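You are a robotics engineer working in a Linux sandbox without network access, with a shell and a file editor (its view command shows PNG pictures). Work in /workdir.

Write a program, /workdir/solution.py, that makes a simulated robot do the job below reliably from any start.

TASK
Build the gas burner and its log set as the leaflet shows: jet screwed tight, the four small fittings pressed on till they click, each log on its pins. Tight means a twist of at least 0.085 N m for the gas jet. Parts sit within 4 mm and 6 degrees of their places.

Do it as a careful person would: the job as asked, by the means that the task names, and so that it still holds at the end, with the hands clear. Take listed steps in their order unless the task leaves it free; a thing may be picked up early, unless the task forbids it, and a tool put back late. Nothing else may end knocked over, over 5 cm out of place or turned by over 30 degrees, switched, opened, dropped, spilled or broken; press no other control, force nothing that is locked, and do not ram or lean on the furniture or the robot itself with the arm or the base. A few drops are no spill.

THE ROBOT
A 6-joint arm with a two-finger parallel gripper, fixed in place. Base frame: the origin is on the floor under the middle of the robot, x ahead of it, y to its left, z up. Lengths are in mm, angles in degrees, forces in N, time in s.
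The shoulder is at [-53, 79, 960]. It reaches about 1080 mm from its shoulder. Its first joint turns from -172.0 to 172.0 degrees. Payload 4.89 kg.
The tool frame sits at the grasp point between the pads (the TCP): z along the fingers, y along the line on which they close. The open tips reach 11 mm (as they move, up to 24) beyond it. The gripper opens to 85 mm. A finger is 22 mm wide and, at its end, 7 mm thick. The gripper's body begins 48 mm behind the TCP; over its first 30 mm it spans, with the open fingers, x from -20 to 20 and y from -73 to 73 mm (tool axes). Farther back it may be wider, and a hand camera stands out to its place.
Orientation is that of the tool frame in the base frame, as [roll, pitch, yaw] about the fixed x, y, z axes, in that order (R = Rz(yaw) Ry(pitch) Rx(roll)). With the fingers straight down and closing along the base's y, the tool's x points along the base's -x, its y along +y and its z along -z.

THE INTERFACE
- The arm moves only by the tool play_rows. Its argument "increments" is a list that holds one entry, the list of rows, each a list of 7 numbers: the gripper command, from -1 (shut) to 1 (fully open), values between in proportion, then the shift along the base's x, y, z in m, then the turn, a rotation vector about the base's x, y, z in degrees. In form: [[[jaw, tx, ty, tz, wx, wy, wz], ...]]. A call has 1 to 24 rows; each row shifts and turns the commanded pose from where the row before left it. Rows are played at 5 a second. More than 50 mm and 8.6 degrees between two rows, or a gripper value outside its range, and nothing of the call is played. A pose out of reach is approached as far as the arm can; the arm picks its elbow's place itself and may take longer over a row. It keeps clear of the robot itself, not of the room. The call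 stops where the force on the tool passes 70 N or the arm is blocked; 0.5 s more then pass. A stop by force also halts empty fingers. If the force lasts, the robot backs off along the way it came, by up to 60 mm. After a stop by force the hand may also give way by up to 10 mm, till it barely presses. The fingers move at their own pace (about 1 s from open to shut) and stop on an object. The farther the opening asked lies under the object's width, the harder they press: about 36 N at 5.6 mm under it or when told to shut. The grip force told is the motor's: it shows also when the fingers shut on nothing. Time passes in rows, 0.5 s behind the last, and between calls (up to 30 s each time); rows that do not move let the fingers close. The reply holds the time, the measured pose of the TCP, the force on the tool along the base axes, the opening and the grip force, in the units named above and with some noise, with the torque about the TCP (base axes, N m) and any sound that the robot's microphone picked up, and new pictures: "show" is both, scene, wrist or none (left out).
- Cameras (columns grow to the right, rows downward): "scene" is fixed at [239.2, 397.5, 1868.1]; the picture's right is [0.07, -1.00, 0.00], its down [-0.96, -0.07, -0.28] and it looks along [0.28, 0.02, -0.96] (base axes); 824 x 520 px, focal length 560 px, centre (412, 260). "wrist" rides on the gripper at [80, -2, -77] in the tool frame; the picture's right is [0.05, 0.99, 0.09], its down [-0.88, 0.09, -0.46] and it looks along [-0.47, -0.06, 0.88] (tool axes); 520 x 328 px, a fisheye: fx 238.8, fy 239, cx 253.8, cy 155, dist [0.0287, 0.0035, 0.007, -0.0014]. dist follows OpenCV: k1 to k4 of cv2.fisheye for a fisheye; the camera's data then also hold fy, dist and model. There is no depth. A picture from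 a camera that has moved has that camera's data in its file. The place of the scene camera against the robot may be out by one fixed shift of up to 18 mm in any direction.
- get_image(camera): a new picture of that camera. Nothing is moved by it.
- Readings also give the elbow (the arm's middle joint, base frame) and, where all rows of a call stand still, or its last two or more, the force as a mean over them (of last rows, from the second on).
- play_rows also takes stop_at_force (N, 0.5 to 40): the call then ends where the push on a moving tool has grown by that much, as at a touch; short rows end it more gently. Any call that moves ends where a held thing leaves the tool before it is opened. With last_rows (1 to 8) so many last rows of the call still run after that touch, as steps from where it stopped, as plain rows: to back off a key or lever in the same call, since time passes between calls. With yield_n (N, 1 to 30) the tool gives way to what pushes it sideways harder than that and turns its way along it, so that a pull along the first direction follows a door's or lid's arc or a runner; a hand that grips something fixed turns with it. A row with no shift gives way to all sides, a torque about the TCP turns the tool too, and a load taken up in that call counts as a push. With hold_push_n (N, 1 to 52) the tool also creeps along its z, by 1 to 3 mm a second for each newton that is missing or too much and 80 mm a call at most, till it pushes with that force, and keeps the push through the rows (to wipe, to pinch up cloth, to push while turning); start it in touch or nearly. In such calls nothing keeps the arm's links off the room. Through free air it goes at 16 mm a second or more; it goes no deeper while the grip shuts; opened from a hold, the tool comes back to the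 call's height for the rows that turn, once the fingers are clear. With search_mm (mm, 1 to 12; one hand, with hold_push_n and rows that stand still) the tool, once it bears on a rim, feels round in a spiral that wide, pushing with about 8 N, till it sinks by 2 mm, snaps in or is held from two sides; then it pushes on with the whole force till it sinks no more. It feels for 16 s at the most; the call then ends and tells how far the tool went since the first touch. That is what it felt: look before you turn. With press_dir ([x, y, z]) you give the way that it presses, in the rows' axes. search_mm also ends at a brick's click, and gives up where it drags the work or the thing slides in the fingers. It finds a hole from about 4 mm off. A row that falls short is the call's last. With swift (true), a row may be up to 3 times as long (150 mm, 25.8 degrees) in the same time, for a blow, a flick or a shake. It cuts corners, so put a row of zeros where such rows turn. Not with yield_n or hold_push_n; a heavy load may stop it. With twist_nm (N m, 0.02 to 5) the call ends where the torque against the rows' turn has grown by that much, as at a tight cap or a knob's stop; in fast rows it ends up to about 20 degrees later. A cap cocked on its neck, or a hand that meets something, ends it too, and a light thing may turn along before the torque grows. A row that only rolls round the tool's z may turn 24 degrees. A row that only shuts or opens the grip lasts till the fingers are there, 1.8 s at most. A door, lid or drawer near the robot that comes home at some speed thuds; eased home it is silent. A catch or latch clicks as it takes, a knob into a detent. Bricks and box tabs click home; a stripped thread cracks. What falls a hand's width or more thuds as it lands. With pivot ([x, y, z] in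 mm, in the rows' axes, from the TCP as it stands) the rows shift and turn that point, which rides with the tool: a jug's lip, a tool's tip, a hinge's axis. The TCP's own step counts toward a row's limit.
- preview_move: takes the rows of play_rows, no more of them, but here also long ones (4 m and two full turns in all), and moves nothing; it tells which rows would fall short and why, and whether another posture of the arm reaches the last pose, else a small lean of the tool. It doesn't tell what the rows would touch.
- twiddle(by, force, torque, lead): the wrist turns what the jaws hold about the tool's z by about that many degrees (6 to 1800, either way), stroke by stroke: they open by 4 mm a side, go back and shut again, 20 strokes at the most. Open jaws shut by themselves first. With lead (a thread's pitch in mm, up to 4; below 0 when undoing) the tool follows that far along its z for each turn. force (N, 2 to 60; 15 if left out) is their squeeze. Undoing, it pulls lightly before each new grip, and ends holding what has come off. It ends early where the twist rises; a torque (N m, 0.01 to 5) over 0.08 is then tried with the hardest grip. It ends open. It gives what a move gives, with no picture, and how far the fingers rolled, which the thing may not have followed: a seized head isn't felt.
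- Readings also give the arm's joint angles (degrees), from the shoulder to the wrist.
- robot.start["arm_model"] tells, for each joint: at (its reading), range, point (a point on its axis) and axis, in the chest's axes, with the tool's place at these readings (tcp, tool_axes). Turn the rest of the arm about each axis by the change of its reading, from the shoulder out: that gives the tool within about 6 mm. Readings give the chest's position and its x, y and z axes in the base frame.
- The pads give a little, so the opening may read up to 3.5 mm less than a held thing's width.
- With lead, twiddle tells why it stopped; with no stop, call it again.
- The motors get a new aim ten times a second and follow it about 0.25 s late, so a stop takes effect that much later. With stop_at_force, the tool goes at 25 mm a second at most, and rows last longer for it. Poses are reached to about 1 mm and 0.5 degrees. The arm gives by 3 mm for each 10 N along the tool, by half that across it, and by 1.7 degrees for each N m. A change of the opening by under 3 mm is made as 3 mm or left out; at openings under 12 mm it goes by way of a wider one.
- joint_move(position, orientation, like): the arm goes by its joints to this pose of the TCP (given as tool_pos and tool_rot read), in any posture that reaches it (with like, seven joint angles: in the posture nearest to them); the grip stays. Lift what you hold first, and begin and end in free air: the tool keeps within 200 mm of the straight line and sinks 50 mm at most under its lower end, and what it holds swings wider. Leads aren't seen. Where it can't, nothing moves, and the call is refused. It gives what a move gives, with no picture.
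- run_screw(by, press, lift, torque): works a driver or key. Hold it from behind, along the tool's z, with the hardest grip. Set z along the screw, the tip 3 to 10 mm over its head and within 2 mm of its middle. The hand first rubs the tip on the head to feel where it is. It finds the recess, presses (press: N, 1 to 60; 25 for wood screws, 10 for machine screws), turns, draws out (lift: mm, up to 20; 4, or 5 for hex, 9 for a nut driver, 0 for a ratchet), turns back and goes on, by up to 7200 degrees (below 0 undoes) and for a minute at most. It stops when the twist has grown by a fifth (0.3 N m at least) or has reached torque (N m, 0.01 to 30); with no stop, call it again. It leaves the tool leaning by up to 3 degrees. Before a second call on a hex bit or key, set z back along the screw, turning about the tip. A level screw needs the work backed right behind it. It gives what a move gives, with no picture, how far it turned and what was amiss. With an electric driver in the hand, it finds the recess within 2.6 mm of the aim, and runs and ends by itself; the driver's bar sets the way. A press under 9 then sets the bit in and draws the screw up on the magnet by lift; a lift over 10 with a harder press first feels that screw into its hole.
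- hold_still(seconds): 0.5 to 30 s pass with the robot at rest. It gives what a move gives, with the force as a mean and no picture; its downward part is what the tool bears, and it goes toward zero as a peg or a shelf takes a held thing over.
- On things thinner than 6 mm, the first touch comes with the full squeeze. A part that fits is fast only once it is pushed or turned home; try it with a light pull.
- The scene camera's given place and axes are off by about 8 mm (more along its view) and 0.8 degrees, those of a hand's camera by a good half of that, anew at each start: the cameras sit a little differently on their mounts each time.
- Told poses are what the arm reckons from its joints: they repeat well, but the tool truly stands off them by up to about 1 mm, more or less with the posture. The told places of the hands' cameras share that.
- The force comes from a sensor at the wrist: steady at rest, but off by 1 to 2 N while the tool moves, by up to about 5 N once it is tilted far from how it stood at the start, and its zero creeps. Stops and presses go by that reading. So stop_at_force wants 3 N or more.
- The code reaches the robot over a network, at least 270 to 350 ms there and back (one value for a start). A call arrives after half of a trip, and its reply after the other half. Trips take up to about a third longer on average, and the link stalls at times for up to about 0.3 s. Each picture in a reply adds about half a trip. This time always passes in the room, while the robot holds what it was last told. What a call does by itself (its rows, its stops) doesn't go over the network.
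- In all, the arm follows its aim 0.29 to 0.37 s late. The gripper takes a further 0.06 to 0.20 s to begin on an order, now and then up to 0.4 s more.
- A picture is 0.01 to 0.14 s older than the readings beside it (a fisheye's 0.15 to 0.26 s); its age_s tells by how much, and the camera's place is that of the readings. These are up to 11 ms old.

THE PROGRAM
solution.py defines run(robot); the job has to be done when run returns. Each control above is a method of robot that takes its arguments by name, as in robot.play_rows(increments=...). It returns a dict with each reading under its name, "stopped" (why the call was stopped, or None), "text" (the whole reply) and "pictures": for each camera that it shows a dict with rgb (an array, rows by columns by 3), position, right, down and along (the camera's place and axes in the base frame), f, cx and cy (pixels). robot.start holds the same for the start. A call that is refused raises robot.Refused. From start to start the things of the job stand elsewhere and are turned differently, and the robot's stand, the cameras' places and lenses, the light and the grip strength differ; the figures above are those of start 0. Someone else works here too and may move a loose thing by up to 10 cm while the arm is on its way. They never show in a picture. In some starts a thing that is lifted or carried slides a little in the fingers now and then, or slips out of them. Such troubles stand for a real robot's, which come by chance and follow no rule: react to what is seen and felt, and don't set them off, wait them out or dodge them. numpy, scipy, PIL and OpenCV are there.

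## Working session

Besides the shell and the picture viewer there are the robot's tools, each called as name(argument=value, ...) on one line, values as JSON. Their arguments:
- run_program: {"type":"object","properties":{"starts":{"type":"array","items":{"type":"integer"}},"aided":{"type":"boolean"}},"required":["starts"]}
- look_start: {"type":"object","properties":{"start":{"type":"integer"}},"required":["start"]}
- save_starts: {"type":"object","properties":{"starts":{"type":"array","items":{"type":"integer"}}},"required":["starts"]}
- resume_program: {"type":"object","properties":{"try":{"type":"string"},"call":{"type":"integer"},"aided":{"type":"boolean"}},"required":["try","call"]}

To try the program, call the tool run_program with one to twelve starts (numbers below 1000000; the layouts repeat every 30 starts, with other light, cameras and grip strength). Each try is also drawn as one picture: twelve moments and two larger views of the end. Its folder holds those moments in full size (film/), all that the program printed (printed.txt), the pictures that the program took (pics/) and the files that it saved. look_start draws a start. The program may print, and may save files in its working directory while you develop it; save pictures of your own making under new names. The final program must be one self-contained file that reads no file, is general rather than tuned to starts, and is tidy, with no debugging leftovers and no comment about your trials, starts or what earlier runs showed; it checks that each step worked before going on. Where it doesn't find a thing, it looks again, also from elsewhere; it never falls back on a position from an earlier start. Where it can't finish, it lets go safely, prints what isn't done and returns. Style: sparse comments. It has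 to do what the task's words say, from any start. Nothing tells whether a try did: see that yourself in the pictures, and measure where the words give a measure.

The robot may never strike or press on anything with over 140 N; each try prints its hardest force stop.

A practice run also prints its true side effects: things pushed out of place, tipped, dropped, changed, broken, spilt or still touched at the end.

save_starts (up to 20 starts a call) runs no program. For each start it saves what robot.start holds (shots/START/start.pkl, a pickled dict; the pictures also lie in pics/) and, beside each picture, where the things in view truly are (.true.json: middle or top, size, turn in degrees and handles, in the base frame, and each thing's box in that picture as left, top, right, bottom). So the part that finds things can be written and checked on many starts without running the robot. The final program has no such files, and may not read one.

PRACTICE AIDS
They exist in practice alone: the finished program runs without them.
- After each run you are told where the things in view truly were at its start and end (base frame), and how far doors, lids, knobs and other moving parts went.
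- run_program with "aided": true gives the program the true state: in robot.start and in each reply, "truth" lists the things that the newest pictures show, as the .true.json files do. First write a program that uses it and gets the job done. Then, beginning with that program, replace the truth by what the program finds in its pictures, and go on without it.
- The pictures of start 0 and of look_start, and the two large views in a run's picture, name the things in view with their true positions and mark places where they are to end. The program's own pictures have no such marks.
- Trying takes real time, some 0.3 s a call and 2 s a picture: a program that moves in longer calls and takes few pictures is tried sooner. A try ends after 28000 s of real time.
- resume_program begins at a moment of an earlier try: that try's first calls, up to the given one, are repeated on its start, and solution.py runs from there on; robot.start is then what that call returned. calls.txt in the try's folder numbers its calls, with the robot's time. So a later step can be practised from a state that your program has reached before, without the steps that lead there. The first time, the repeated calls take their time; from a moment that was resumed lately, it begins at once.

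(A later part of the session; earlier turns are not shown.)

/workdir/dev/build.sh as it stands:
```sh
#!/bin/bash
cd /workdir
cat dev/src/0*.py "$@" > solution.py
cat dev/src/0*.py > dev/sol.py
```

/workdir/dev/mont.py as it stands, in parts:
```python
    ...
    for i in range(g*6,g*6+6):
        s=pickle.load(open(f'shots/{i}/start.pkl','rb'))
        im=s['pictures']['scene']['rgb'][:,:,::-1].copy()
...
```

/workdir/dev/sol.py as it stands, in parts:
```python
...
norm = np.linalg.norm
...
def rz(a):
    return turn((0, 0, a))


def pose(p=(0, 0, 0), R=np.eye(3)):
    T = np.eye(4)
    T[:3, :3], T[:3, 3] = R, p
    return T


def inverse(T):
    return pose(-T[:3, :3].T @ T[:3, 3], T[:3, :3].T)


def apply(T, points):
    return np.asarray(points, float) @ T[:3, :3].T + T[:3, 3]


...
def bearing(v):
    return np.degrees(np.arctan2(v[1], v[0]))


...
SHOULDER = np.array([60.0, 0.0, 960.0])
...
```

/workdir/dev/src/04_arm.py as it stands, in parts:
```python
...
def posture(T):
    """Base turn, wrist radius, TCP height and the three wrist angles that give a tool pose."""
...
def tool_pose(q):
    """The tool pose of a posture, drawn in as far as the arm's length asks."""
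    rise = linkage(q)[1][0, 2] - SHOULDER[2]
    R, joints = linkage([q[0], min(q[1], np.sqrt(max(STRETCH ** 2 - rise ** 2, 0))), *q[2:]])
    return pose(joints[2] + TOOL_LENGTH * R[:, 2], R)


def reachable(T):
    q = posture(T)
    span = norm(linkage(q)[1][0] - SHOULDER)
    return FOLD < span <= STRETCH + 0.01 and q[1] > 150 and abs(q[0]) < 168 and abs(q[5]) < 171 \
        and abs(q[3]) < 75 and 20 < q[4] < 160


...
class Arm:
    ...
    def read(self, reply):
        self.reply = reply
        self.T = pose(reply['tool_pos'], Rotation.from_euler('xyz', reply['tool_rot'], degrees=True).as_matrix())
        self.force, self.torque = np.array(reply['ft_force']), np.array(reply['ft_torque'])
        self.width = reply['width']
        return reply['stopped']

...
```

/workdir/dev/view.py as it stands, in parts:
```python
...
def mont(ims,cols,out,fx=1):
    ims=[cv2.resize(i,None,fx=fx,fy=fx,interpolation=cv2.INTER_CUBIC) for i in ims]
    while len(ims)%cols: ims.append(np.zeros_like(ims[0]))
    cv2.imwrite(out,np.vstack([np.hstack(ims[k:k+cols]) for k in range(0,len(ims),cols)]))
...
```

```bash
cd /workdir && cat dev/src/03_vision.py dev/src/04_arm.py
```

```text
# ---------------------------------------------------------------- pictures and outline fitting

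class View:
    """A picture, its camera, and the hand as it stood when it was taken."""

    def __init__(self, picture, tool=None, width=85):
        self.rgb = picture['rgb']
        U, _, Vt = np.linalg.svd(np.array([picture['right'], picture['down'], picture['along']]).T)
        self.told = self.T = pose(picture['position'], U @ Vt)
        self.f = np.array([picture['f'], picture.get('fy', picture['f'])])
        self.c = np.array([picture['cx'], picture['cy']])
        self.k = picture['dist'] if picture.get('model') == 'fisheye' else None
        self.tool = tool
        self.hand = [] if tool is None else [(hand_shape(round(width)), tool)]
        r, g, b = cv2.split(self.rgb.astype(np.float32))
        self.channels = cv2.GaussianBlur(np.dstack([(r + g + b) / 3, 1.2 * (r - g), (r + g) / 2 - b]),
                                         (0, 0), 0.5)

    def bulge(self, angle):
        a = angle * angle
        return 1 + a * (self.k[0] + a * (self.k[1] + a * (self.k[2] + a * self.k[3])))

    def pixels(self, local):
        if self.k is None:
            return local[..., :2] / np.maximum(local[..., 2:], 1e-3) * self.f + self.c
        r = np.hypot(local[..., 0], local[..., 1]) + 1e-9
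        angle = np.minimum(np.arctan2(r, local[..., 2]), 1.5)
        return local[..., :2] * (angle * self.bulge(angle) / r)[..., None] * self.f + self.c

    def project(self, points):
        return self.pixels(apply(inverse(self.T), points))

    def rays(self, uv):
        m = (np.asarray(uv, float) - self.c) / self.f
        if self.k is None:
            return unit(np.concatenate([m, np.ones_like(m[..., :1])], -1)) @ self.T[:3, :3].T
        r = angle = norm(m, axis=-1, keepdims=True) + 1e-9
        for _ in range(6):
            angle = r / self.bulge(angle)
        return np.concatenate([m * np.sin(angle) / r, np.cos(angle)], -1) @ self.T[:3, :3].T

    def inside(self, uv, margin=5):
        rows, cols = self.rgb.shape[:2]
        ok = (uv >= margin).all(-1) & (uv[..., 0] < cols - 1 - margin) & (uv[..., 1] < rows - 1 - margin)
        if self.k is not None:
            ok &= norm(uv - (cols / 2, rows / 2), axis=-1) < 0.52 * cols
        return ok


def sample(image, uv, mode=cv2.INTER_LINEAR):
    uv = np.asarray(uv, np.float32)
    return cv2.remap(image, uv[..., 0], uv[..., 1], mode, borderMode=cv2.BORDER_REPLICATE)


def cast(scene, origin, rays):
    """Index of the first solid that each ray meets, or -1."""
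    nearest, first, k = np.full(len(rays), np.inf), np.full(len(rays), -1), 0
    for shape, T in scene:
        o, d = (origin - T[:3, 3]) @ T[:3, :3], rays @ T[:3, :3]
        for solid in shape.solids:
            to = solid.middle - o
            along = d @ to
            i = np.nonzero((to @ to - along ** 2 < solid.radius ** 2) & (along > -solid.radius))[0]
            if len(i):
                slope = d[i] @ solid.planes[:, :3].T
                t = -(solid.planes[:, :3] @ o + solid.planes[:, 3]) / np.where(slope == 0, 1e-9, slope)
                enter = np.where(slope < 0, t, -np.inf).max(1)
                leave = np.where(slope >= 0, t, np.inf).min(1)
                hit = (enter < leave) & (enter > 0) & (enter < nearest[i])
                nearest[i[hit]], first[i[hit]] = enter[hit], k
            k += 1
    return first


def outline(view, shape, T, others=()):
    """Visible outline of a shape: points in its own frame, their pixels and outward normals."""
    eye = apply(inverse(T), view.T[:3, 3])
    rows = [np.zeros((0, 7))]
    for k, solid in enumerate(shape.solids):
        d = unit(solid.points - eye)
        ahead = unit(d.mean(0))
        if (d @ ahead).min() < 0.05:
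            continue
        side = unit(np.cross(ahead, (0.3, 0.5, 0.81)))
        flat = np.c_[d @ side, d @ np.cross(ahead, side)] / (d @ ahead)[:, None]
        i = cv2.convexHull(np.float32(flat * 1000), returnPoints=False)[:, 0]
        j = np.roll(i, -1)
        length = norm(d[i] - d[j], axis=1) * view.f[0] + 1e-9
        ends = np.r_[0, np.cumsum(length)]
        step = 1.5 if ends[-1] < 300 else 4.0
        at = np.arange(step / 2, ends[-1], step)
        e = np.searchsorted(ends, at, side='right') - 1
        a, b = solid.points[i[e]], solid.points[j[e]]
        t = (at - ends[e]) / length[e]
        wa, wb = (1 - t) * norm(b - eye, axis=1), t * norm(a - eye, axis=1)
        out = unit(np.cross(a - eye, b - eye))
        out *= -np.sign(out @ ahead)[:, None]
        rows.append(np.c_[a + (b - a) * (wb / (wa + wb))[:, None], out, np.full(len(e), k)])
    rows = np.vstack(rows)
    points, out, origin = apply(T, rows[:, :3]), rows[:, 3:6] @ T[:3, :3].T, view.T[:3, 3]
    uv, rays = view.project(points), unit(points - origin)
    scene = [(shape, T), *others, *view.hand]
    tones = np.array([s.tone for part, _ in scene for s in part.solids] + ['table'])
    inner = cast(scene, origin, unit(rays - out * 0.5 / view.f[0]))
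    outer = cast(scene, origin, unit(rays + out / view.f[0]))
    ok = view.inside(uv) & (inner == rows[:, 6]) & (tones[inner] != tones[outer]) & (tones[outer] != 'hand')
    normals = unit(view.project(points + 0.1 * out) - uv)
    return rows[ok, :3], uv[ok], normals[ok], tones[inner[ok]]


def find_edges(view, uv, normals, tones, reach):
    """Offset along each normal of the likeliest edge, and its contrast."""
    steps = np.arange(-reach - 1.5, reach + 1.6, 0.5)
    profile = sample(view.channels, uv[:, None] + normals[:, None] * steps[:, None], cv2.INTER_CUBIC)
    change = profile[:, 3:] - profile[:, :-3]
    contrast = norm(change, axis=2)
    hole = tones == 'hole'
    contrast[hole] = np.maximum(change[hole, :, 0], 0) * 60 / (profile[hole, :, 0].max(1, keepdims=True) + 10)
    at = (steps[3:] + steps[:-3]) / 2
    mid = contrast[:, 1:-1]
    worth = mid * (mid >= contrast[:, :-2]) * (mid > contrast[:, 2:]) * np.exp(-0.6 * (at[1:-1] / reach) ** 2)
    row, j = np.arange(len(uv)), worth.argmax(1) + 1
    a, b, c = contrast[row, j - 1], contrast[row, j], contrast[row, j + 1]
    found = worth.max(1) > 0
    offset = at[j] + 0.25 * (a - c) / np.minimum(a - 2 * b + c, -1e-6)
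    return np.where(found, offset, reach), np.where(found, b, 0)


def fit_outline(place, spread, shape, views, others=(), reaches=(5, 3, 2, 1.5)):
    """Adjusts parameters x until the shape's outline lies on the edges in the pictures.

    place(x, view) gives the camera's and the shape's pose; spread tells how far x may stray from zero.
    Returns x and the share of the outline that lies on an edge.
    """
    spread = np.array(spread, float)
    x, agree = np.zeros(len(spread)), 0.0
    for reach in reaches:
        marks = []
        for view in views:
            view.T, T = place(x, view)
            points, uv, normals, tones = outline(view, shape, T, others)
            if len(points):
                offset, contrast = find_edges(view, uv, normals, tones, reach)
                marks.append((view, points, uv + normals * offset[:, None], normals,
                              np.clip((contrast - 4) / 25, 0, 1)))
        if not marks:
            return x, 0.0

        def misses(y):
            out = []
            for view, points, target, normals, _ in marks:
                camera, T = place(y, view)
                out.append(((view.pixels(apply(inverse(camera) @ T, points)) - target) * normals).sum(1))
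            return np.concatenate(out)

        weight, miss = np.concatenate([m[4] for m in marks]), misses(x)
        slope = np.array([misses(x + 0.01 * e) - miss for e in np.eye(len(x))]).T / 0.01
        step = np.zeros(len(x))
        for scale in np.geomspace(reach / 2, max(0.35, reach / 6), 8):
            w = weight / (1 + ((miss + slope @ step) / scale) ** 2)
            step = -np.linalg.solve(slope.T @ (slope * w[:, None]) + np.diag(spread ** -2),
                                    slope.T @ (w * miss) + x / spread ** 2)
        x = x + step
        agree = np.mean((abs(miss + slope @ step) < 0.8) & (weight > 0.15))
    return x, agree


def fit_pose(shape, T, views, spread, others=(), axes=np.eye(3), reaches=(5, 3, 2, 1.5), about=None):
    """Refines a pose; spread limits its shifts and turns along the given axes."""
    frame = pose(apply(T, shape.middle) if about is None else about, axes)
    local = inverse(frame) @ T
    x, agree = fit_outline(lambda y, view: (view.T, frame @ twist(y) @ local),
                           spread, shape, views, others, reaches)
    return frame @ twist(x) @ local, agree


def calibrate(pan, views, mount, others=(), reaches=(9, 7, 5, 4, 3, 2, 1.5, 1.5)):
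    """Finds the pan's pose together with the error of the hand camera's told place."""
    def place(x, view):
        return view.told @ mount @ twist(x[4:]), pan @ pose(x[:3], rz(x[3]))

    x, agree = fit_outline(place, [20, 20, 20, 5, 4, 4, 4, 0.8, 0.8, 0.8],
                           SHAPES['burner pan'], views, others, reaches)
    return pan @ pose(x[:3], rz(x[3])), mount @ twist(x[4:]), agree


# ---------------------------------------------------------------- the arm

SHOULDER = np.array([60.0, 0.0, 960.0])
UPPER_ARM, FOREARM, SIDE_STEP, WRIST_LINK, TOOL_LENGTH = 425.0, 392.0, 134.0, 100.0, 242.0
STRETCH, FOLD = 814.0, 230.0


def posture(T):
    """Base turn, wrist radius, TCP height and the three wrist angles that give a tool pose."""
    wrist = T[:3, 3] - TOOL_LENGTH * T[:3, 2] - SHOULDER
    base = bearing(wrist) - np.degrees(np.arcsin(min(1, SIDE_STEP / norm(wrist[:2]))))
    out, left = heading(base), heading(base + 90)
    link = unit(np.cross(T[:3, 2], left))
    spin = np.degrees(np.arctan2(T[:3, 1] @ link, -T[:3, 0] @ link))
    return np.array([base, (wrist - WRIST_LINK * link) @ out, T[2, 3],
                     np.degrees(np.arctan2(link[2], link @ out)), angle_between(T[:3, 2], left), spin])


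def linkage(q):
    """Tool axes and the three wrist joints' places, from the forearm on, of a posture."""
    base, radius, height, lift, swing, spin = q
    R = rz(base) @ ry(-lift) @ rx(swing - 90) @ ry(180) @ rz(spin)
    link = rz(base) @ ry(-lift)[:, 0]
    first = SHOULDER + radius * heading(base)
    first[2] = height - TOOL_LENGTH * R[2, 2] - WRIST_LINK * link[2]
    second = first + SIDE_STEP * heading(base + 90)
    return R, np.array([first, second, second + WRIST_LINK * link])


def tool_pose(q):
    """The tool pose of a posture, drawn in as far as the arm's length asks."""
    rise = linkage(q)[1][0, 2] - SHOULDER[2]
    R, joints = linkage([q[0], min(q[1], np.sqrt(max(STRETCH ** 2 - rise ** 2, 0))), *q[2:]])
    return pose(joints[2] + TOOL_LENGTH * R[:, 2], R)


def reachable(T):
    q = posture(T)
    span = norm(linkage(q)[1][0] - SHOULDER)
    return FOLD < span <= STRETCH + 0.01 and q[1] > 150 and abs(q[0]) < 168 and abs(q[5]) < 171 \
        and abs(q[3]) < 75 and 20 < q[4] < 160


def between(A, B, step=45.0, angle=8.0):
    """Poses along the straight way from A to B."""
    d, w = B[:3, 3] - A[:3, 3], turn_vector(B[:3, :3] @ A[:3, :3].T)
    n = max(1, int(np.ceil(max(norm(d) / step, norm(w) / angle))))
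    return [pose(A[:3, 3] + d * k / n, turn(w * k / n) @ A[:3, :3]) for k in range(1, n + 1)]


def sweep(a, b):
    """Poses along the even change from one posture to another."""
    change = abs(b - a) * (14, 1, 1, 6, 6, 5.5)
    n = max(1, int(np.ceil(norm(change) / 38)))
    return [tool_pose(a + (b - a) * k / n) for k in range(1, n + 1)]


class Arm:
    def __init__(self, robot):
        self.robot, self.opening, self.mount = robot, 85.0, np.eye(4)
        self.read(robot.start)
        picture = robot.start['pictures'].get('wrist') or robot.get_image(camera='wrist')['pictures']['wrist']
        self.camera = inverse(self.T) @ View(picture).told

    def read(self, reply):
        self.reply = reply
        self.T = pose(reply['tool_pos'], Rotation.from_euler('xyz', reply['tool_rot'], degrees=True).as_matrix())
        self.force, self.torque = np.array(reply['ft_force']), np.array(reply['ft_torque'])
        self.width = reply['width']
        return reply['stopped']

    def play(self, steps, **options):
        """Plays steps of shift and turn; returns why the arm stopped early, if it did."""
        jaw = float(np.clip(self.opening / 42.5 - 1, -1, 1))
        rows = [[jaw, *(float(v) / 1000 for v in s[:3]), *(float(v) for v in s[3:])] for s in steps]
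        options.setdefault('show', 'none')
        for k in range(0, len(rows), 24):
            stop = self.read(self.robot.play_rows(increments=[rows[k:k + 24]], **options))
            if stop:
                return stop
        return None

    def follow(self, poses, **options):
        steps, last = [], self.T
        for target in poses:
            for T in between(last, target, 48.0, 8.4):
                steps.append([*(T[:3, 3] - last[:3, 3]), *turn_vector(T[:3, :3] @ last[:3, :3].T)])
                last = T
        return self.play(steps + [np.zeros(6)], **options)

    def line(self, T, step=20.0, **options):
        return self.follow(between(self.T, T, step, 5.0), **options)

    def trim(self, T):
        """Takes out what is left of the error, in the whole steps that the arm resolves."""
        for _ in range(3):
            d, w = T[:3, 3] - self.T[:3, 3], turn_vector(T[:3, :3] @ self.T[:3, :3].T)
            step = np.r_[np.round(d) * (abs(d) > 0.62), np.round(2 * w) / 2 * (abs(w) > 0.3)]
            if not step.any():
                return
            n = int(max(norm(d) / 10, norm(w) / 3)) + 1
            self.play([step / n] * n + [np.zeros(6)])

    def slide(self, d, step, force=None):
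        """A straight shift that ends early at a touch of the given force."""
        n = max(1, int(np.ceil(norm(d) / step - 1e-6)))
        options = {'stop_at_force': force} if force else {}
        return self.play([np.r_[np.asarray(d) / n, 0, 0, 0]] * n, **options)

    def jaws(self, opening):
        self.opening = opening
        return self.play([np.zeros(6)] * 3)

    def look(self):
        view = View(self.robot.get_image(camera='wrist')['pictures']['wrist'], self.T, self.width)
        view.T = view.told @ self.mount
        return view

    def aimed(self, target, distance, R):
        """The tool pose with axes R whose camera looks at the target."""
        return pose(target - R @ (self.camera[:3, 3] + distance * self.camera[:3, 2]), R)


def hand_axes(side, pitch=0.0):
    """Fingers down with the camera toward the given bearing, then swung toward that side."""
    return rz(side) @ rx(180) @ ry(pitch)


# ---------------------------------------------------------------- clearance

def box_gap(boxes, points):
    """Least signed distance of the points from any of the boxes."""
    d = abs(points[:, None] - boxes.mean(1)) - (boxes[:, 1] - boxes[:, 0]) / 2
    return (norm(np.maximum(d, 0), axis=2) + np.minimum(d.max(2), 0)).min()


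CORNERS = np.array(list(itertools.product((0, 1), repeat=3)))


class Room:
    """The table top and what stands on it."""

    FAR = 40.0

    def __init__(self, table, things):
        self.table, self.things = table, things

    def box_clearance(self, boxes, T, floor=True):
        corners = apply(T, boxes[:, CORNERS, (0, 1, 2)].reshape(-1, 3))
        gap = min(self.FAR, corners[:, 2].min() - self.table) if floor else self.FAR
        back = inverse(T)
        for thing in self.things:
            if box_gap(boxes, apply(back, thing.middle())[None]) - thing.shape.radius > gap:
                continue
            skin = apply(back @ thing.T, thing.shape.skin())
            low, high = boxes[:, 0].min(0) - max(gap, 0), boxes[:, 1].max(0) + max(gap, 0)
            skin = skin[((skin > low) & (skin < high)).all(1)]
            if len(skin):
                gap = min(gap, box_gap(boxes, skin))
            if gap < 4:
                local, body = apply(inverse(thing.T), corners), thing.shape.solids[0]
                gap = min(gap, (local @ body.planes[:, :3].T + body.planes[:, 3]).max(1).min())
        return gap

    def arm_clearance(self, T):
        joints = linkage(posture(T))[1]
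        balls = np.vstack([joints, (joints[0] + joints[1]) / 2, (joints[1] + joints[2]) / 2])
        gap = min(self.FAR, balls[:, 2].min() - 65 - self.table)
        for thing in self.things:
            if norm(balls - thing.middle(), axis=1).min() - thing.shape.radius - 65 < gap:
                skin = apply(thing.T, thing.shape.skin()[::3])
                gap = min(gap, norm(skin[:, None] - balls, axis=2).min() - 65)
        return gap

    def clearance(self, T, width):
        return min(self.box_clearance(hand_boxes(round(width)), T), self.arm_clearance(T))
```

View /workdir/start0/pics/000_scene.png

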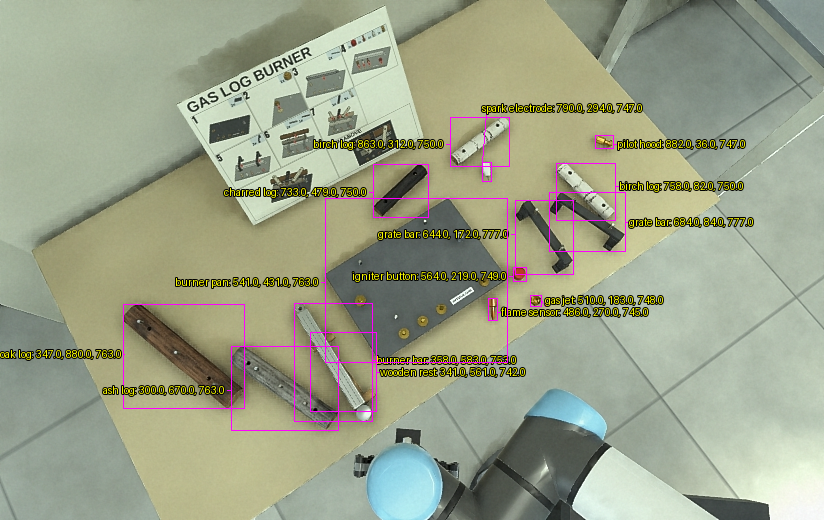

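```bash
cd /workdir && sed -i 's/rx(swing - 90)/rx(90 - swing)/' dev/src/04_arm.py && dev/build.sh && cat > dev/t.py <<'EOF'
import sys; sys.path.insert(0,'dev')
from sol import *
import pickle
sh=pickle.load(open('runs/005_start0/shots.pkl','rb'))
for s in sh[::4]:
    T=pose(s['p'],s['R'])
    q=posture(T); T2=tool_pose(q)
    print(q.round(1), abs(T2-T).max().round(4), reachable(T))
sh=pickle.load(open('runs/004_start5/shots.pkl','rb'))
print([ (s['name'] if 'name' in s else s.keys()) for s in sh])
EOF
python3 dev/t.py; cat dev/view.py dev/fit.py | head -120; ls runs/004_start5 runs/004_start5/pics
```

```text
[ 14.8 519.5 791.3 -25.7 101.6 -22.6] 0.0 True
[ -6.8 632.1 807.2  16.8  88.   -6.5] 0.0 True
[  6.1 629.5 808.    3.6  73.2 -78.2] 0.0 True
[ 16.7 587.2 791.8 -26.1 100.9 -20.3] 0.0 True
[ 61.6 509.  856.4   8.1 105.1  60.6] 0.0 True
[ -9.  445.  880.1  -1.5  73.1 -94.5] 0.0 True
[ 57.  749.4 856.  -27.1  82.3  14.8] 0.0 True
[ -3.7 467.5 854.   17.3  89.   -3.7] 0.0 True
[ 18.2 626.4 853.9   6.9  74.4 -65.8] 0.0 True
[ 25.3 713.9 808.4 -27.5  95.8 -11.4] 0.0 True
[ 25.2 611.5 808.8 -27.5  96.1 -11.3] 0.0 True
['all', '-150_225', '-50_225', '50_225', '150_225', '-150_145', '-50_145', '50_145', '150_145', '-150_60', '-50_60', '50_60', '150_60']
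import pickle,cv2,numpy as np,sys
def mont(ims,cols,out,fx=1):
    ims=[cv2.resize(i,None,fx=fx,fy=fx,interpolation=cv2.INTER_CUBIC) for i in ims]
    while len(ims)%cols: ims.append(np.zeros_like(ims[0]))
    cv2.imwrite(out,np.vstack([np.hstack(ims[k:k+cols]) for k in range(0,len(ims),cols)]))
if __name__=='__main__':
    S=pickle.load(open(sys.argv[1]+'/shots.pkl','rb'))
    idx=eval(sys.argv[2]); cols=int(sys.argv[3]); fx=float(sys.argv[4])
    ims=[]
    for i in idx:
        im=S[i]['pic']['rgb'][:,:,::-1].copy()
        if len(sys.argv)>5: im=im[::-1,::-1].copy()
        cv2.putText(im,f"{i} {S[i]['name']}",(5,15),0,0.45,(0,0,255),1); ims.append(im)
    mont(ims,cols,'dev/v.png',fx)
from geo import *
class Piece:
    def __init__(s,verts,tone):
        s.v=np.array(verts,float); s.tone=tone
        eq=ConvexHull(s.v).equations
        s.planes=eq[np.unique(np.round(eq,4),axis=0,return_index=True)[1]]
        s.c=(s.v.min(0)+s.v.max(0))/2; s.r=np.linalg.norm(s.v-s.c,axis=1).max()
def boxv(x,y,z): return np.array([(a,b,c) for a in x for b in y for c in z],float)
def lathev(prof,at=(0,0),n=24,ph=0):
    a=np.radians(ph)+np.arange(n)*2*np.pi/n
    return np.array([(at[0]+r*np.cos(t),at[1]+r*np.sin(t),z) for r,z in prof for t in a])
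def cast(scene,o,D):
    """nearest hit per ray: distance, tone, piece object id"""
    best=np.full(len(D),np.inf); who=np.full(len(D),-1); k=0
    for pieces,T in scene:
        oo=(o-T[:3,3])@T[:3,:3]; DD=D@T[:3,:3]
        for p in pieces:
            v=p.c-oo; al=DD@v
            i=np.nonzero((v@v-al*al<p.r*p.r)&(al>-p.r))[0]
            if len(i):
                num=-(p.planes[:,:3]@oo+p.planes[:,3]); den=DD[i]@p.planes[:,:3].T
                t=num/np.where(abs(den)<1e-9,1e-9,den)
                t0=np.where(den<0,t,-np.inf).max(1); t1=np.where(den>=0,t,np.inf).min(1)
                h=(t0<t1)&(t0>0)&(t0<best[i]); best[i[h]]=t0[h]; who[i[h]]=k
            k+=1
    return best,who
def contour(view,pieces,T,others=(),spacing=2.0,gap=1.0):
    o=view.T[:3,3]; oo=ap(inv(T),o); out=[]
    for k,p in enumerate(pieces):
        d=unit(p.v-oo); w=unit(d.mean(0))
        if (d@w).min()<0.05: continue
        u=unit(np.cross(w,[0.3,0.5,0.81])); v=np.cross(w,u)
        g=np.stack([d@u,d@v],1)/(d@w)[:,None]
        h=cv2.convexHull((g*1000).astype(np.float32),returnPoints=False)[:,0]
        if len(h)<3: continue
        h2=np.roll(h,-1)
        L=np.linalg.norm(d[h]-d[h2],axis=1)*view.f[0]; cum=np.r_[0,np.cumsum(L)]
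        sp=spacing if cum[-1]<400 else spacing*2
        t=np.arange(sp/2,cum[-1],sp); e=np.searchsorted(cum,t,side='right')-1; fr=(t-cum[e])/L[e]
        A,B=p.v[h[e]],p.v[h2[e]]
        ra,rb=np.linalg.norm(A-oo,axis=1),np.linalg.norm(B-oo,axis=1)
        fr=fr*ra/(fr*ra+(1-fr)*rb)
        P=A+(B-A)*fr[:,None]
        N=unit(np.cross(A-oo,B-oo)); N*=-np.sign(N@w)[:,None]
        out.append(np.c_[P,N,np.full(len(P),k),h[e],h2[e],fr])
    if not out: return None
    out=np.vstack(out); P=ap(T,out[:,:3]); N=out[:,3:6]@T[:3,:3].T; D=unit(P-o)
    uv=view.project(P); n=unit(view.project(P+N*0.1)-uv)
    H,W=view.rgb.shape[:2]
    ok=(uv[:,0]>5)&(uv[:,0]<W-6)&(uv[:,1]>5)&(uv[:,1]<H-6)&(D@view.T[:3,2]>0.45)
    scene=[(pieces,T)]+list(others); tones=np.array([p.tone for ps,_ in scene for p in ps]+['table'])
    e=gap/view.f[0]
    _,wi=cast(scene,o,unit(D-N*e*0.5)); do,wo=cast(scene,o,unit(D+N*e))
    ok&=(wi==out[:,6])&(tones[wo]!=tones[wi])&(tones[wo]!='hand')
    return dict(P=out[ok,:3],uv=uv[ok],n=n[ok],k=out[ok,6].astype(int),ij=out[ok,7:9].astype(int),fr=out[ok,9],ti=tones[wi[ok]],to=tones[wo[ok]])
def prep(view):
    if not hasattr(view,'lab'):
        x=view.rgb.astype(np.float32)
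        y=x.mean(2)
        view.lab=cv2.GaussianBlur(np.dstack([y,1.2*(x[...,0]-x[...,1]),1.0*((x[...,0]+x[...,1])/2-x[...,2])]),(0,0),0.5)
    return view.lab
def search(view,c,reach):
    s=np.arange(-reach-1.5,reach+1.51,0.5)
    q=(c['uv'][:,None]+c['n'][:,None]*s[None,:,None]).astype(np.float32)
    pr=cv2.remap(prep(view),q[...,0],q[...,1],cv2.INTER_CUBIC)
    g=np.linalg.norm(pr[:,3:]-pr[:,:-3],axis=2); sc=(s[3:]+s[:-3])/2
    pk=(g[:,1:-1]>=g[:,:-2])&(g[:,1:-1]>g[:,2:])
    val=np.where(pk,g[:,1:-1]*np.exp(-0.5*(sc[1:-1]/(0.9*reach))**2),0)
    j=val.argmax(1)+1; r=np.arange(len(j)); a,b,d=g[r,j-1],g[r,j],g[r,j+1]
    off=sc[j]+0.25*(a-d)/np.minimum(a-2*b+d,-1e-6)
    return np.where(val.max(1)>0,off,0),np.where(val.max(1)>0,b,0)
def overlay(view,c,off=None,fx=3,box=None):
    im=cv2.resize(view.rgb[:,:,::-1],None,fx=fx,fy=fx,interpolation=cv2.INTER_CUBIC)
    if c is not None:
      for i,u in enumerate(c['uv']):
        q=(u+0.5)*fx-0.5; cv2.circle(im,(int(q[0]*8),int(q[1]*8)),8,(0,255,0),-1,cv2.LINE_AA,3)
    if box is not None: im=im[box[1]*fx:box[3]*fx,box[0]*fx:box[2]*fx]
    return im
def finger_pieces(w):
    out=[]
    for sg in(-1,1):
        out.append(Piece(boxv((-13,13),(sg*(w/2-2),sg*(w/2+14)),(-30,13+13*np.sqrt(max(0,1-(w/86)**2)))),'hand'))
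        out.append(Piece(np.vstack([boxv((-22,22),(sg*(w/2-4),sg*(w/2+35)),(-22,)),boxv((-22,22),(0,sg*75),(-70,))]),'hand'))
    out.append(Piece(boxv((-38,38),(-45,45),(-130,-48)),'hand'))
    return out
def shape_fit(shots,make,par,free,T,fix,pose_free=(0,1,2,5),fit_fix=False,reaches=(8,5,3,2,1.5,1.5),verbose=True,extra=()):
    par=dict(par); bias=0
    for reach in reaches:
        pieces=[Piece(v,t) for v,t in make(par)]
        obs=[]
        for s in shots:
            v=s.setdefault('view',View(s['pic'])); v.T=v.told@fix
            c=contour(v,pieces,T,[(finger_pieces(s['w']),pose(s['p'],s['R']))]+list(extra))
            if c is None or len(c['P'])<3: continue
            off,st=search(v,c,reach); ok=st>8
            c={k:a[ok] for k,a in c.items()}
            c['tgt']=c['uv']+c['n']*off[ok,None]; c['w']=np.minimum(st[ok]/40,1); obs.append((v,c))
        npf=len(pose_free)
        def unpack(x):
            d=np.zeros(6); d[list(pose_free)]=x[:npf]
            p2=dict(par); 
            for i,k in enumerate(free): p2[k]=par[k]+x[npf+i]
            return T@twist(d),p2,(fix@twist(x[npf+len(free):]) if fit_fix else fix)
        def res(x):
            T2,p2,f2=unpack(x); V=[np.array(v) for v,_ in make(p2)]; st=np.r_[0,np.cumsum([len(v) for v in V])]; V=np.vstack(V); r=[]
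            for v,c in obs:
runs/004_start5:
calls.txt
film
film.png
pics
printed.txt
shots.pkl
solution.py

runs/004_start5/pics:
000_scene.json
000_scene.png
000_wrist.json
000_wrist.png
002_wrist.json
002_wrist.png
006_wrist.json
006_wrist.png
009_wrist.json
009_wrist.png
013_wrist.json
013_wrist.png
016_wrist.json
016_wrist.png
020_wrist.json
020_wrist.png
024_wrist.json
024_wrist.png
027_wrist.json
027_wrist.png
031_wrist.json
031_wrist.png
035_wrist.json
035_wrist.png
038_wrist.json
038_wrist.png
042_wrist.json
042_wrist.png
045_wrist.json
045_wrist.png
```

```bash
cd /workdir && cat dev/tr.py | head -40; python3 - <<'EOF'
import json,glob
print(open(glob.glob('shots/0/pics/*scene.true.json')[0]).read()[:3000])
EOF
```

```text
import json,os,collections
D=collections.defaultdict(list)
for i in range(30):
    seen=[]
    for c in('scene','wrist'):
        f=f'shots/{i}/pics/000_{c}.true.json'
        if not os.path.exists(f): continue
        for t in json.load(open(f))['things']:
            k=(t['name'],tuple(t.get('centre',t.get('top',[]))))
            if k in seen: continue
            seen.append(k); D[t['name']].append((i,t))
for n,l in D.items():
    print(n,len(l))
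    for i,t in l[:9]: print('  ',i,{k:v for k,v in t.items() if k not in('name','box')})
{"time_s": 0.0, "things": [{"name": "burner bar", "centre": [358.0, 583.0, 753.0], "size": [268.0, 29.0, 22.0], "yaw": 38.0, "tilt": 0, "foot_top_z": [742.0, 764.0], "box": [294, 303, 372, 421]}, {"name": "grate bar", "centre": [644.0, 172.0, 777.0], "size": [32.0, 154.0, 78.0], "yaw": -55.0, "tilt": 0, "foot_top_z": [738.0, 816.0], "box": [515, 200, 573, 274]}, {"name": "grate bar", "centre": [684.0, 84.0, 777.0], "size": [32.0, 154.0, 78.0], "yaw": 147.0, "tilt": 0, "foot_top_z": [738.0, 816.0], "box": [549, 192, 625, 251]}, {"name": "oak log", "centre": [347.0, 880.0, 763.0], "size": [280.0, 46.0, 49.0], "yaw": 57.0, "tilt": 0, "foot_top_z": [738.0, 787.0], "box": [123, 304, 244, 408]}, {"name": "ash log", "centre": [300.0, 670.0, 763.0], "size": [230.0, 40.0, 49.0], "yaw": -119.0, "tilt": 0, "foot_top_z": [738.0, 787.0], "box": [231, 346, 338, 430]}, {"name": "birch log", "centre": [758.0, 82.0, 750.0], "size": [149.0, 29.0, 24.0], "yaw": -135.0, "tilt": 0, "foot_top_z": [738.0, 762.0], "box": [556, 163, 615, 220]}, {"name": "charred log", "centre": [733.0, 479.0, 750.0], "size": [140.0, 29.0, 24.0], "yaw": 140.0, "tilt": 0, "foot_top_z": [738.0, 762.0], "box": [373, 164, 428, 217]}, {"name": "birch log", "centre": [863.0, 312.0, 750.0], "size": [149.0, 29.0, 24.0], "yaw": -46.0, "tilt": 0, "foot_top_z": [738.0, 762.0], "box": [450, 117, 509, 166]}, {"name": "gas jet", "centre": [510.0, 183.0, 748.0], "size": [18.0, 21.0, 19.0], "yaw": 144.0, "tilt": 0, "foot_top_z": [738.0, 757.0], "box": [530, 295, 541, 306]}, {"name": "pilot hood", "centre": [882.0, 36.0, 747.0], "size": [18.0, 18.0, 36.0], "yaw": 69.0, "tilt": 89, "foot_top_z": [738.0, 756.0], "box": [595, 135, 613, 148]}, {"name":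 "spark electrode", "centre": [790.0, 294.0, 747.0], "size": [17.0, 17.0, 40.0], "yaw": -168.0, "tilt": 90, "foot_top_z": [738.0, 755.0], "box": [482, 162, 491, 181]}, {"name": "flame sensor", "centre": [486.0, 270.0, 745.0], "size": [17.0, 17.0, 44.0], "yaw": -173.0, "tilt": 101, "foot_top_z": [733.0, 758.0], "box": [488, 298, 497, 320]}, {"name": "igniter button", "centre": [564.0, 219.0, 749.0], "size": [24.0, 24.0, 21.0], "yaw": -146.0, "tilt": 0, "foot_top_z": [738.0, 759.0], "box": [513, 267, 526, 281]}, {"name": "wooden rest", "centre": [341.0, 561.0, 742.0], "size": [50.0, 156.0, 8.0], "yaw": -49.0, "tilt": 0, "foot_top_z": [738.0, 746.0], "box": [310, 332, 376, 411]}, {"name": "burner pan", "centre": [541.0, 431.0, 763.0], "size": [310.0, 215.0, 50.0], "yaw": -52.0, "tilt": 0, "foot_top_z": [738.0, 788.0], "box": [325, 198, 507, 362]}]}
```

```bash
cd /workdir && python3 dev/view.py runs/004_start5 "[3,4,7,8,9,10,11,12]" 2 1.7 
```

```text
(no output)
```

View /workdir/dev/v.png

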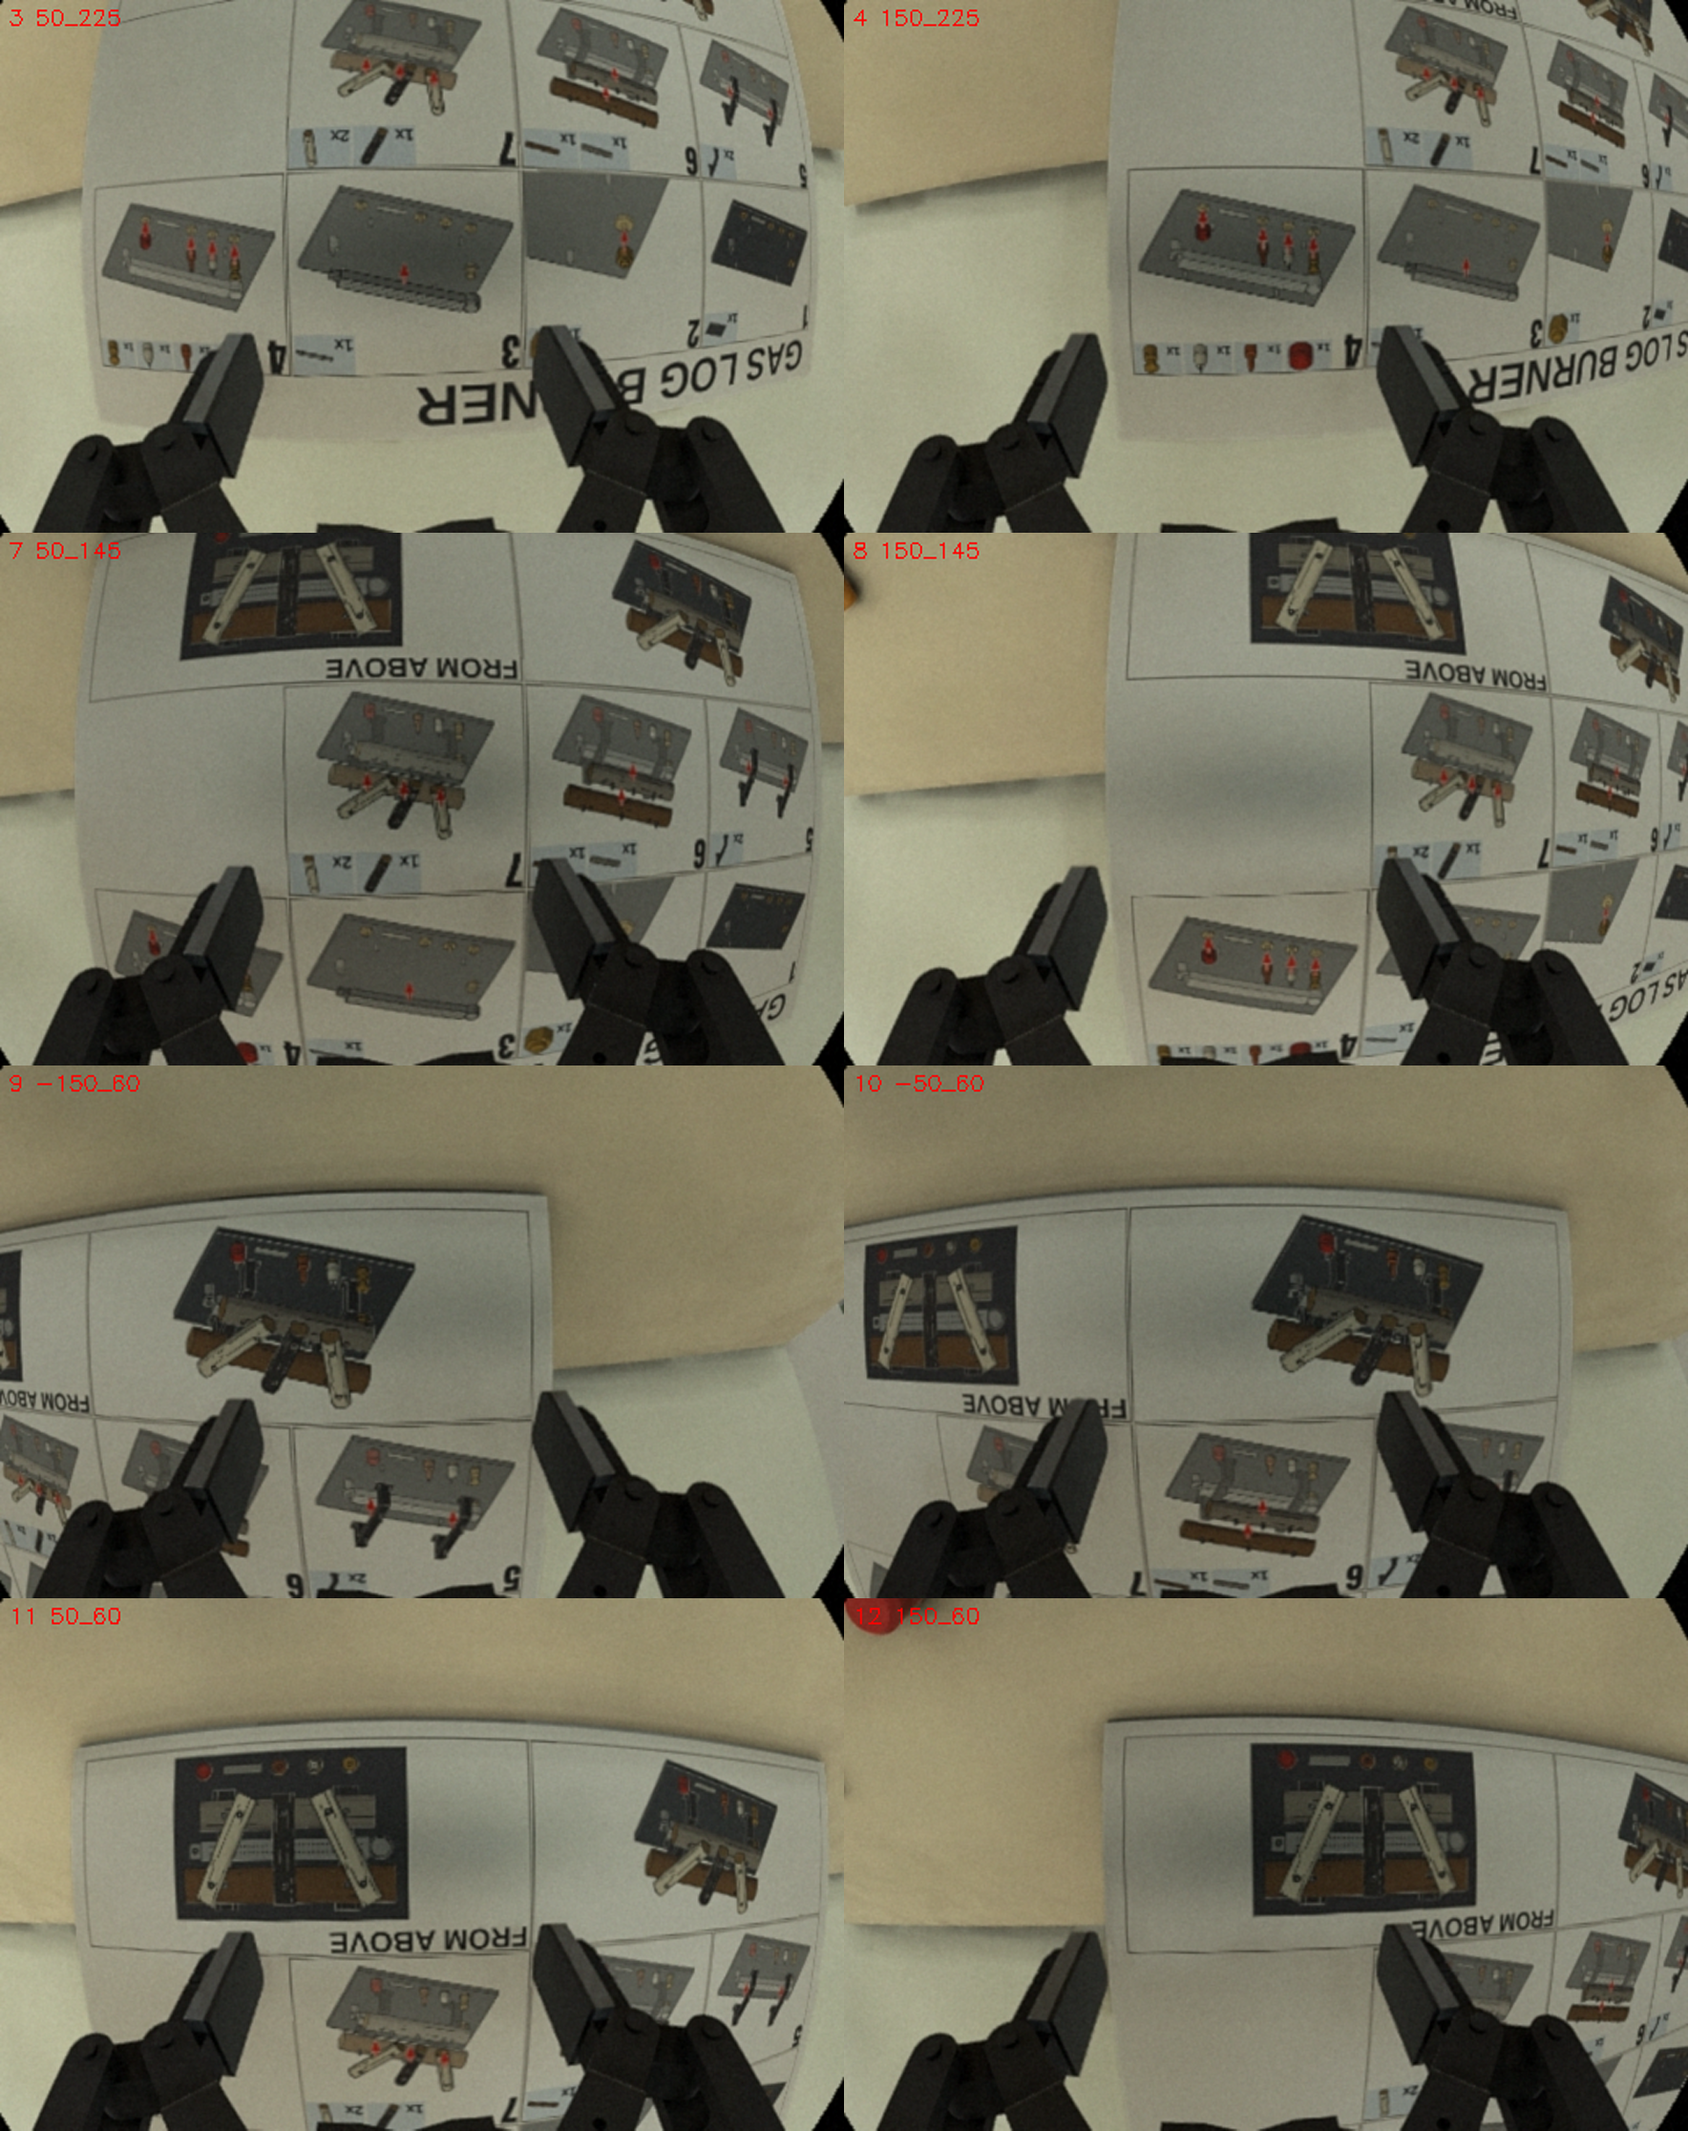

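```bash
cd /workdir && cat > dev/t.py <<'EOF'
import sys; sys.path.insert(0,'dev')
from sol import *
import pickle,json,os
ims=[]
for i in range(30):
    s=pickle.load(open(f'shots/{i}/start.pkl','rb'))
    im=cv2.resize(s['pictures']['scene']['rgb'][:,:,::-1],(380,240),interpolation=cv2.INTER_AREA)
    cv2.putText(im,str(i),(5,20),0,0.7,(0,0,255),2); ims.append(im)
    T=pose(s['tool_pos'],Rotation.from_euler('xyz',s['tool_rot'],degrees=True).as_matrix())
    th=[]
    for c in('scene','wrist'):
        f=f'shots/{i}/pics/000_{c}.true.json'
        if os.path.exists(f): th+=json.load(open(f))['things']
    pan=[t for t in th if t['name']=='burner pan']; lf=[t for t in th if t['name']=='leaflet']
    o=f"{i} {posture(T).round(0)} "
    if pan:
        c=np.array(pan[0]['centre'])-SHOULDER; o+=f"pan r {norm(c[:2]):.0f} b {bearing(c):.0f} yaw {pan[0]['yaw']+90}"
        P=pose(pan[0]['centre'],rz(pan[0]['yaw']))
        L=np.array([apply(inverse(P),t['centre']) for t in th if t['name'] not in('leaflet','burner pan') and 'centre' in t])
        o+=f" x {L[:,0].min():.0f} {L[:,0].max():.0f} y {L[:,1].min():.0f} {L[:,1].max():.0f}"
        if lf: o+=f" leaf {apply(inverse(P),lf[0]['centre']).round(0)} {lf[0]['yaw']-pan[0]['yaw']}"
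    print(o)
from view import mont
mont(ims,5,'dev/v.png')
EOF
python3 dev/t.py
```

```text
0 [ 55. 315. 985.  -0.  90.  55.] pan r 646 b 42 yaw 38.0 x -473 521 y -177 181
1 [  -4.  440. 1061.   -0.   90.   -4.] 
2 [ -88.  310. 1011.   -0.   90.  -88.] pan r 597 b -42 yaw -43.0 x -494 543 y -177 237
3 [  62.  440. 1069.    0.   90.   62.] 
4 [  47.  285. 1023.   -0.   90.   47.] pan r 725 b 59 yaw 60.0 x -505 476 y -186 214
5 [ -36.  445. 1072.   -0.   90.  -36.] pan r 542 b -18 yaw -36.0 x -403 467 y -155 235 leaf [-74. 363. 108.] -5.0
6 [ 36. 467. 979.   0.  90.  36.] pan r 697 b 50 yaw 51.0 x -463 509 y -200 161
7 [  47.  404. 1086.    0.   90.   47.] pan r 694 b 62 yaw 47.0 x -461 475 y -169 229
8 [ 13. 389. 983.  -0.  90.  13.] 
9 [ -62.  449. 1016.   -0.   90.  -62.] pan r 528 b -43 yaw -49.0 x -522 434 y -184 310 leaf [-77. 354. 108.] -3.0
10 [  51.  301. 1025.    0.   90.   51.] 
11 [ -10.  415. 1026.   -0.   90.  -10.] pan r 619 b 18 yaw -37.0 x -323 382 y -306 422
12 [  26.  415. 1023.   -0.   90.   26.] pan r 691 b 49 yaw 48.0 x -470 507 y -163 220
13 [   7.  387. 1070.    0.   90.    7.] pan r 657 b 45 yaw 39.0 x -483 496 y -181 195
14 [ 35. 301. 988.  -0.  90.  35.] pan r 683 b 51 yaw 43.0 x -447 486 y -145 231
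15 [ -39.  326. 1073.   -0.   90.  -39.] pan r 667 b -12 yaw -16.0 x -498 485 y -230 160
16 [ 21. 405. 988.   0.  90.  21.] pan r 712 b 48 yaw 31.0 x -432 424 y -177 306
17 [  4. 394. 991.  -0.  90.   4.] pan r 645 b 49 yaw 53.0 x -397 482 y -143 252
18 [ 58. 419. 995.  -0.  90.  58.] pan r 693 b 60 yaw 54.0 x -459 447 y -169 255
19 [  75.  367. 1001.   -0.   90.   75.] 
20 [ -16.  383. 1095.    0.   90.  -16.] 
21 [ 52. 470. 993.   0.  90.  52.] pan r 678 b 42 yaw 31.0 x -496 491 y -72 257
22 [  -2.  383. 1004.    0.   90.   -2.] pan r 670 b 42 yaw 33.0 x -430 474 y -179 222
23 [ -10.  383. 1038.    0.   90.  -10.] 
24 [  49.  311. 1048.   -0.   90.   49.] 
25 [  69.  333. 1018.    0.   90.   69.] 
26 [  78.  452. 1052.   -0.   90.   78.] 
27 [  83.  521. 1050.   -0.   90.   83.] 
28 [  -4.  438. 1048.    0.   90.   -4.] 
29 [ 91. 365. 992.  -0.  90.  91.] 
```

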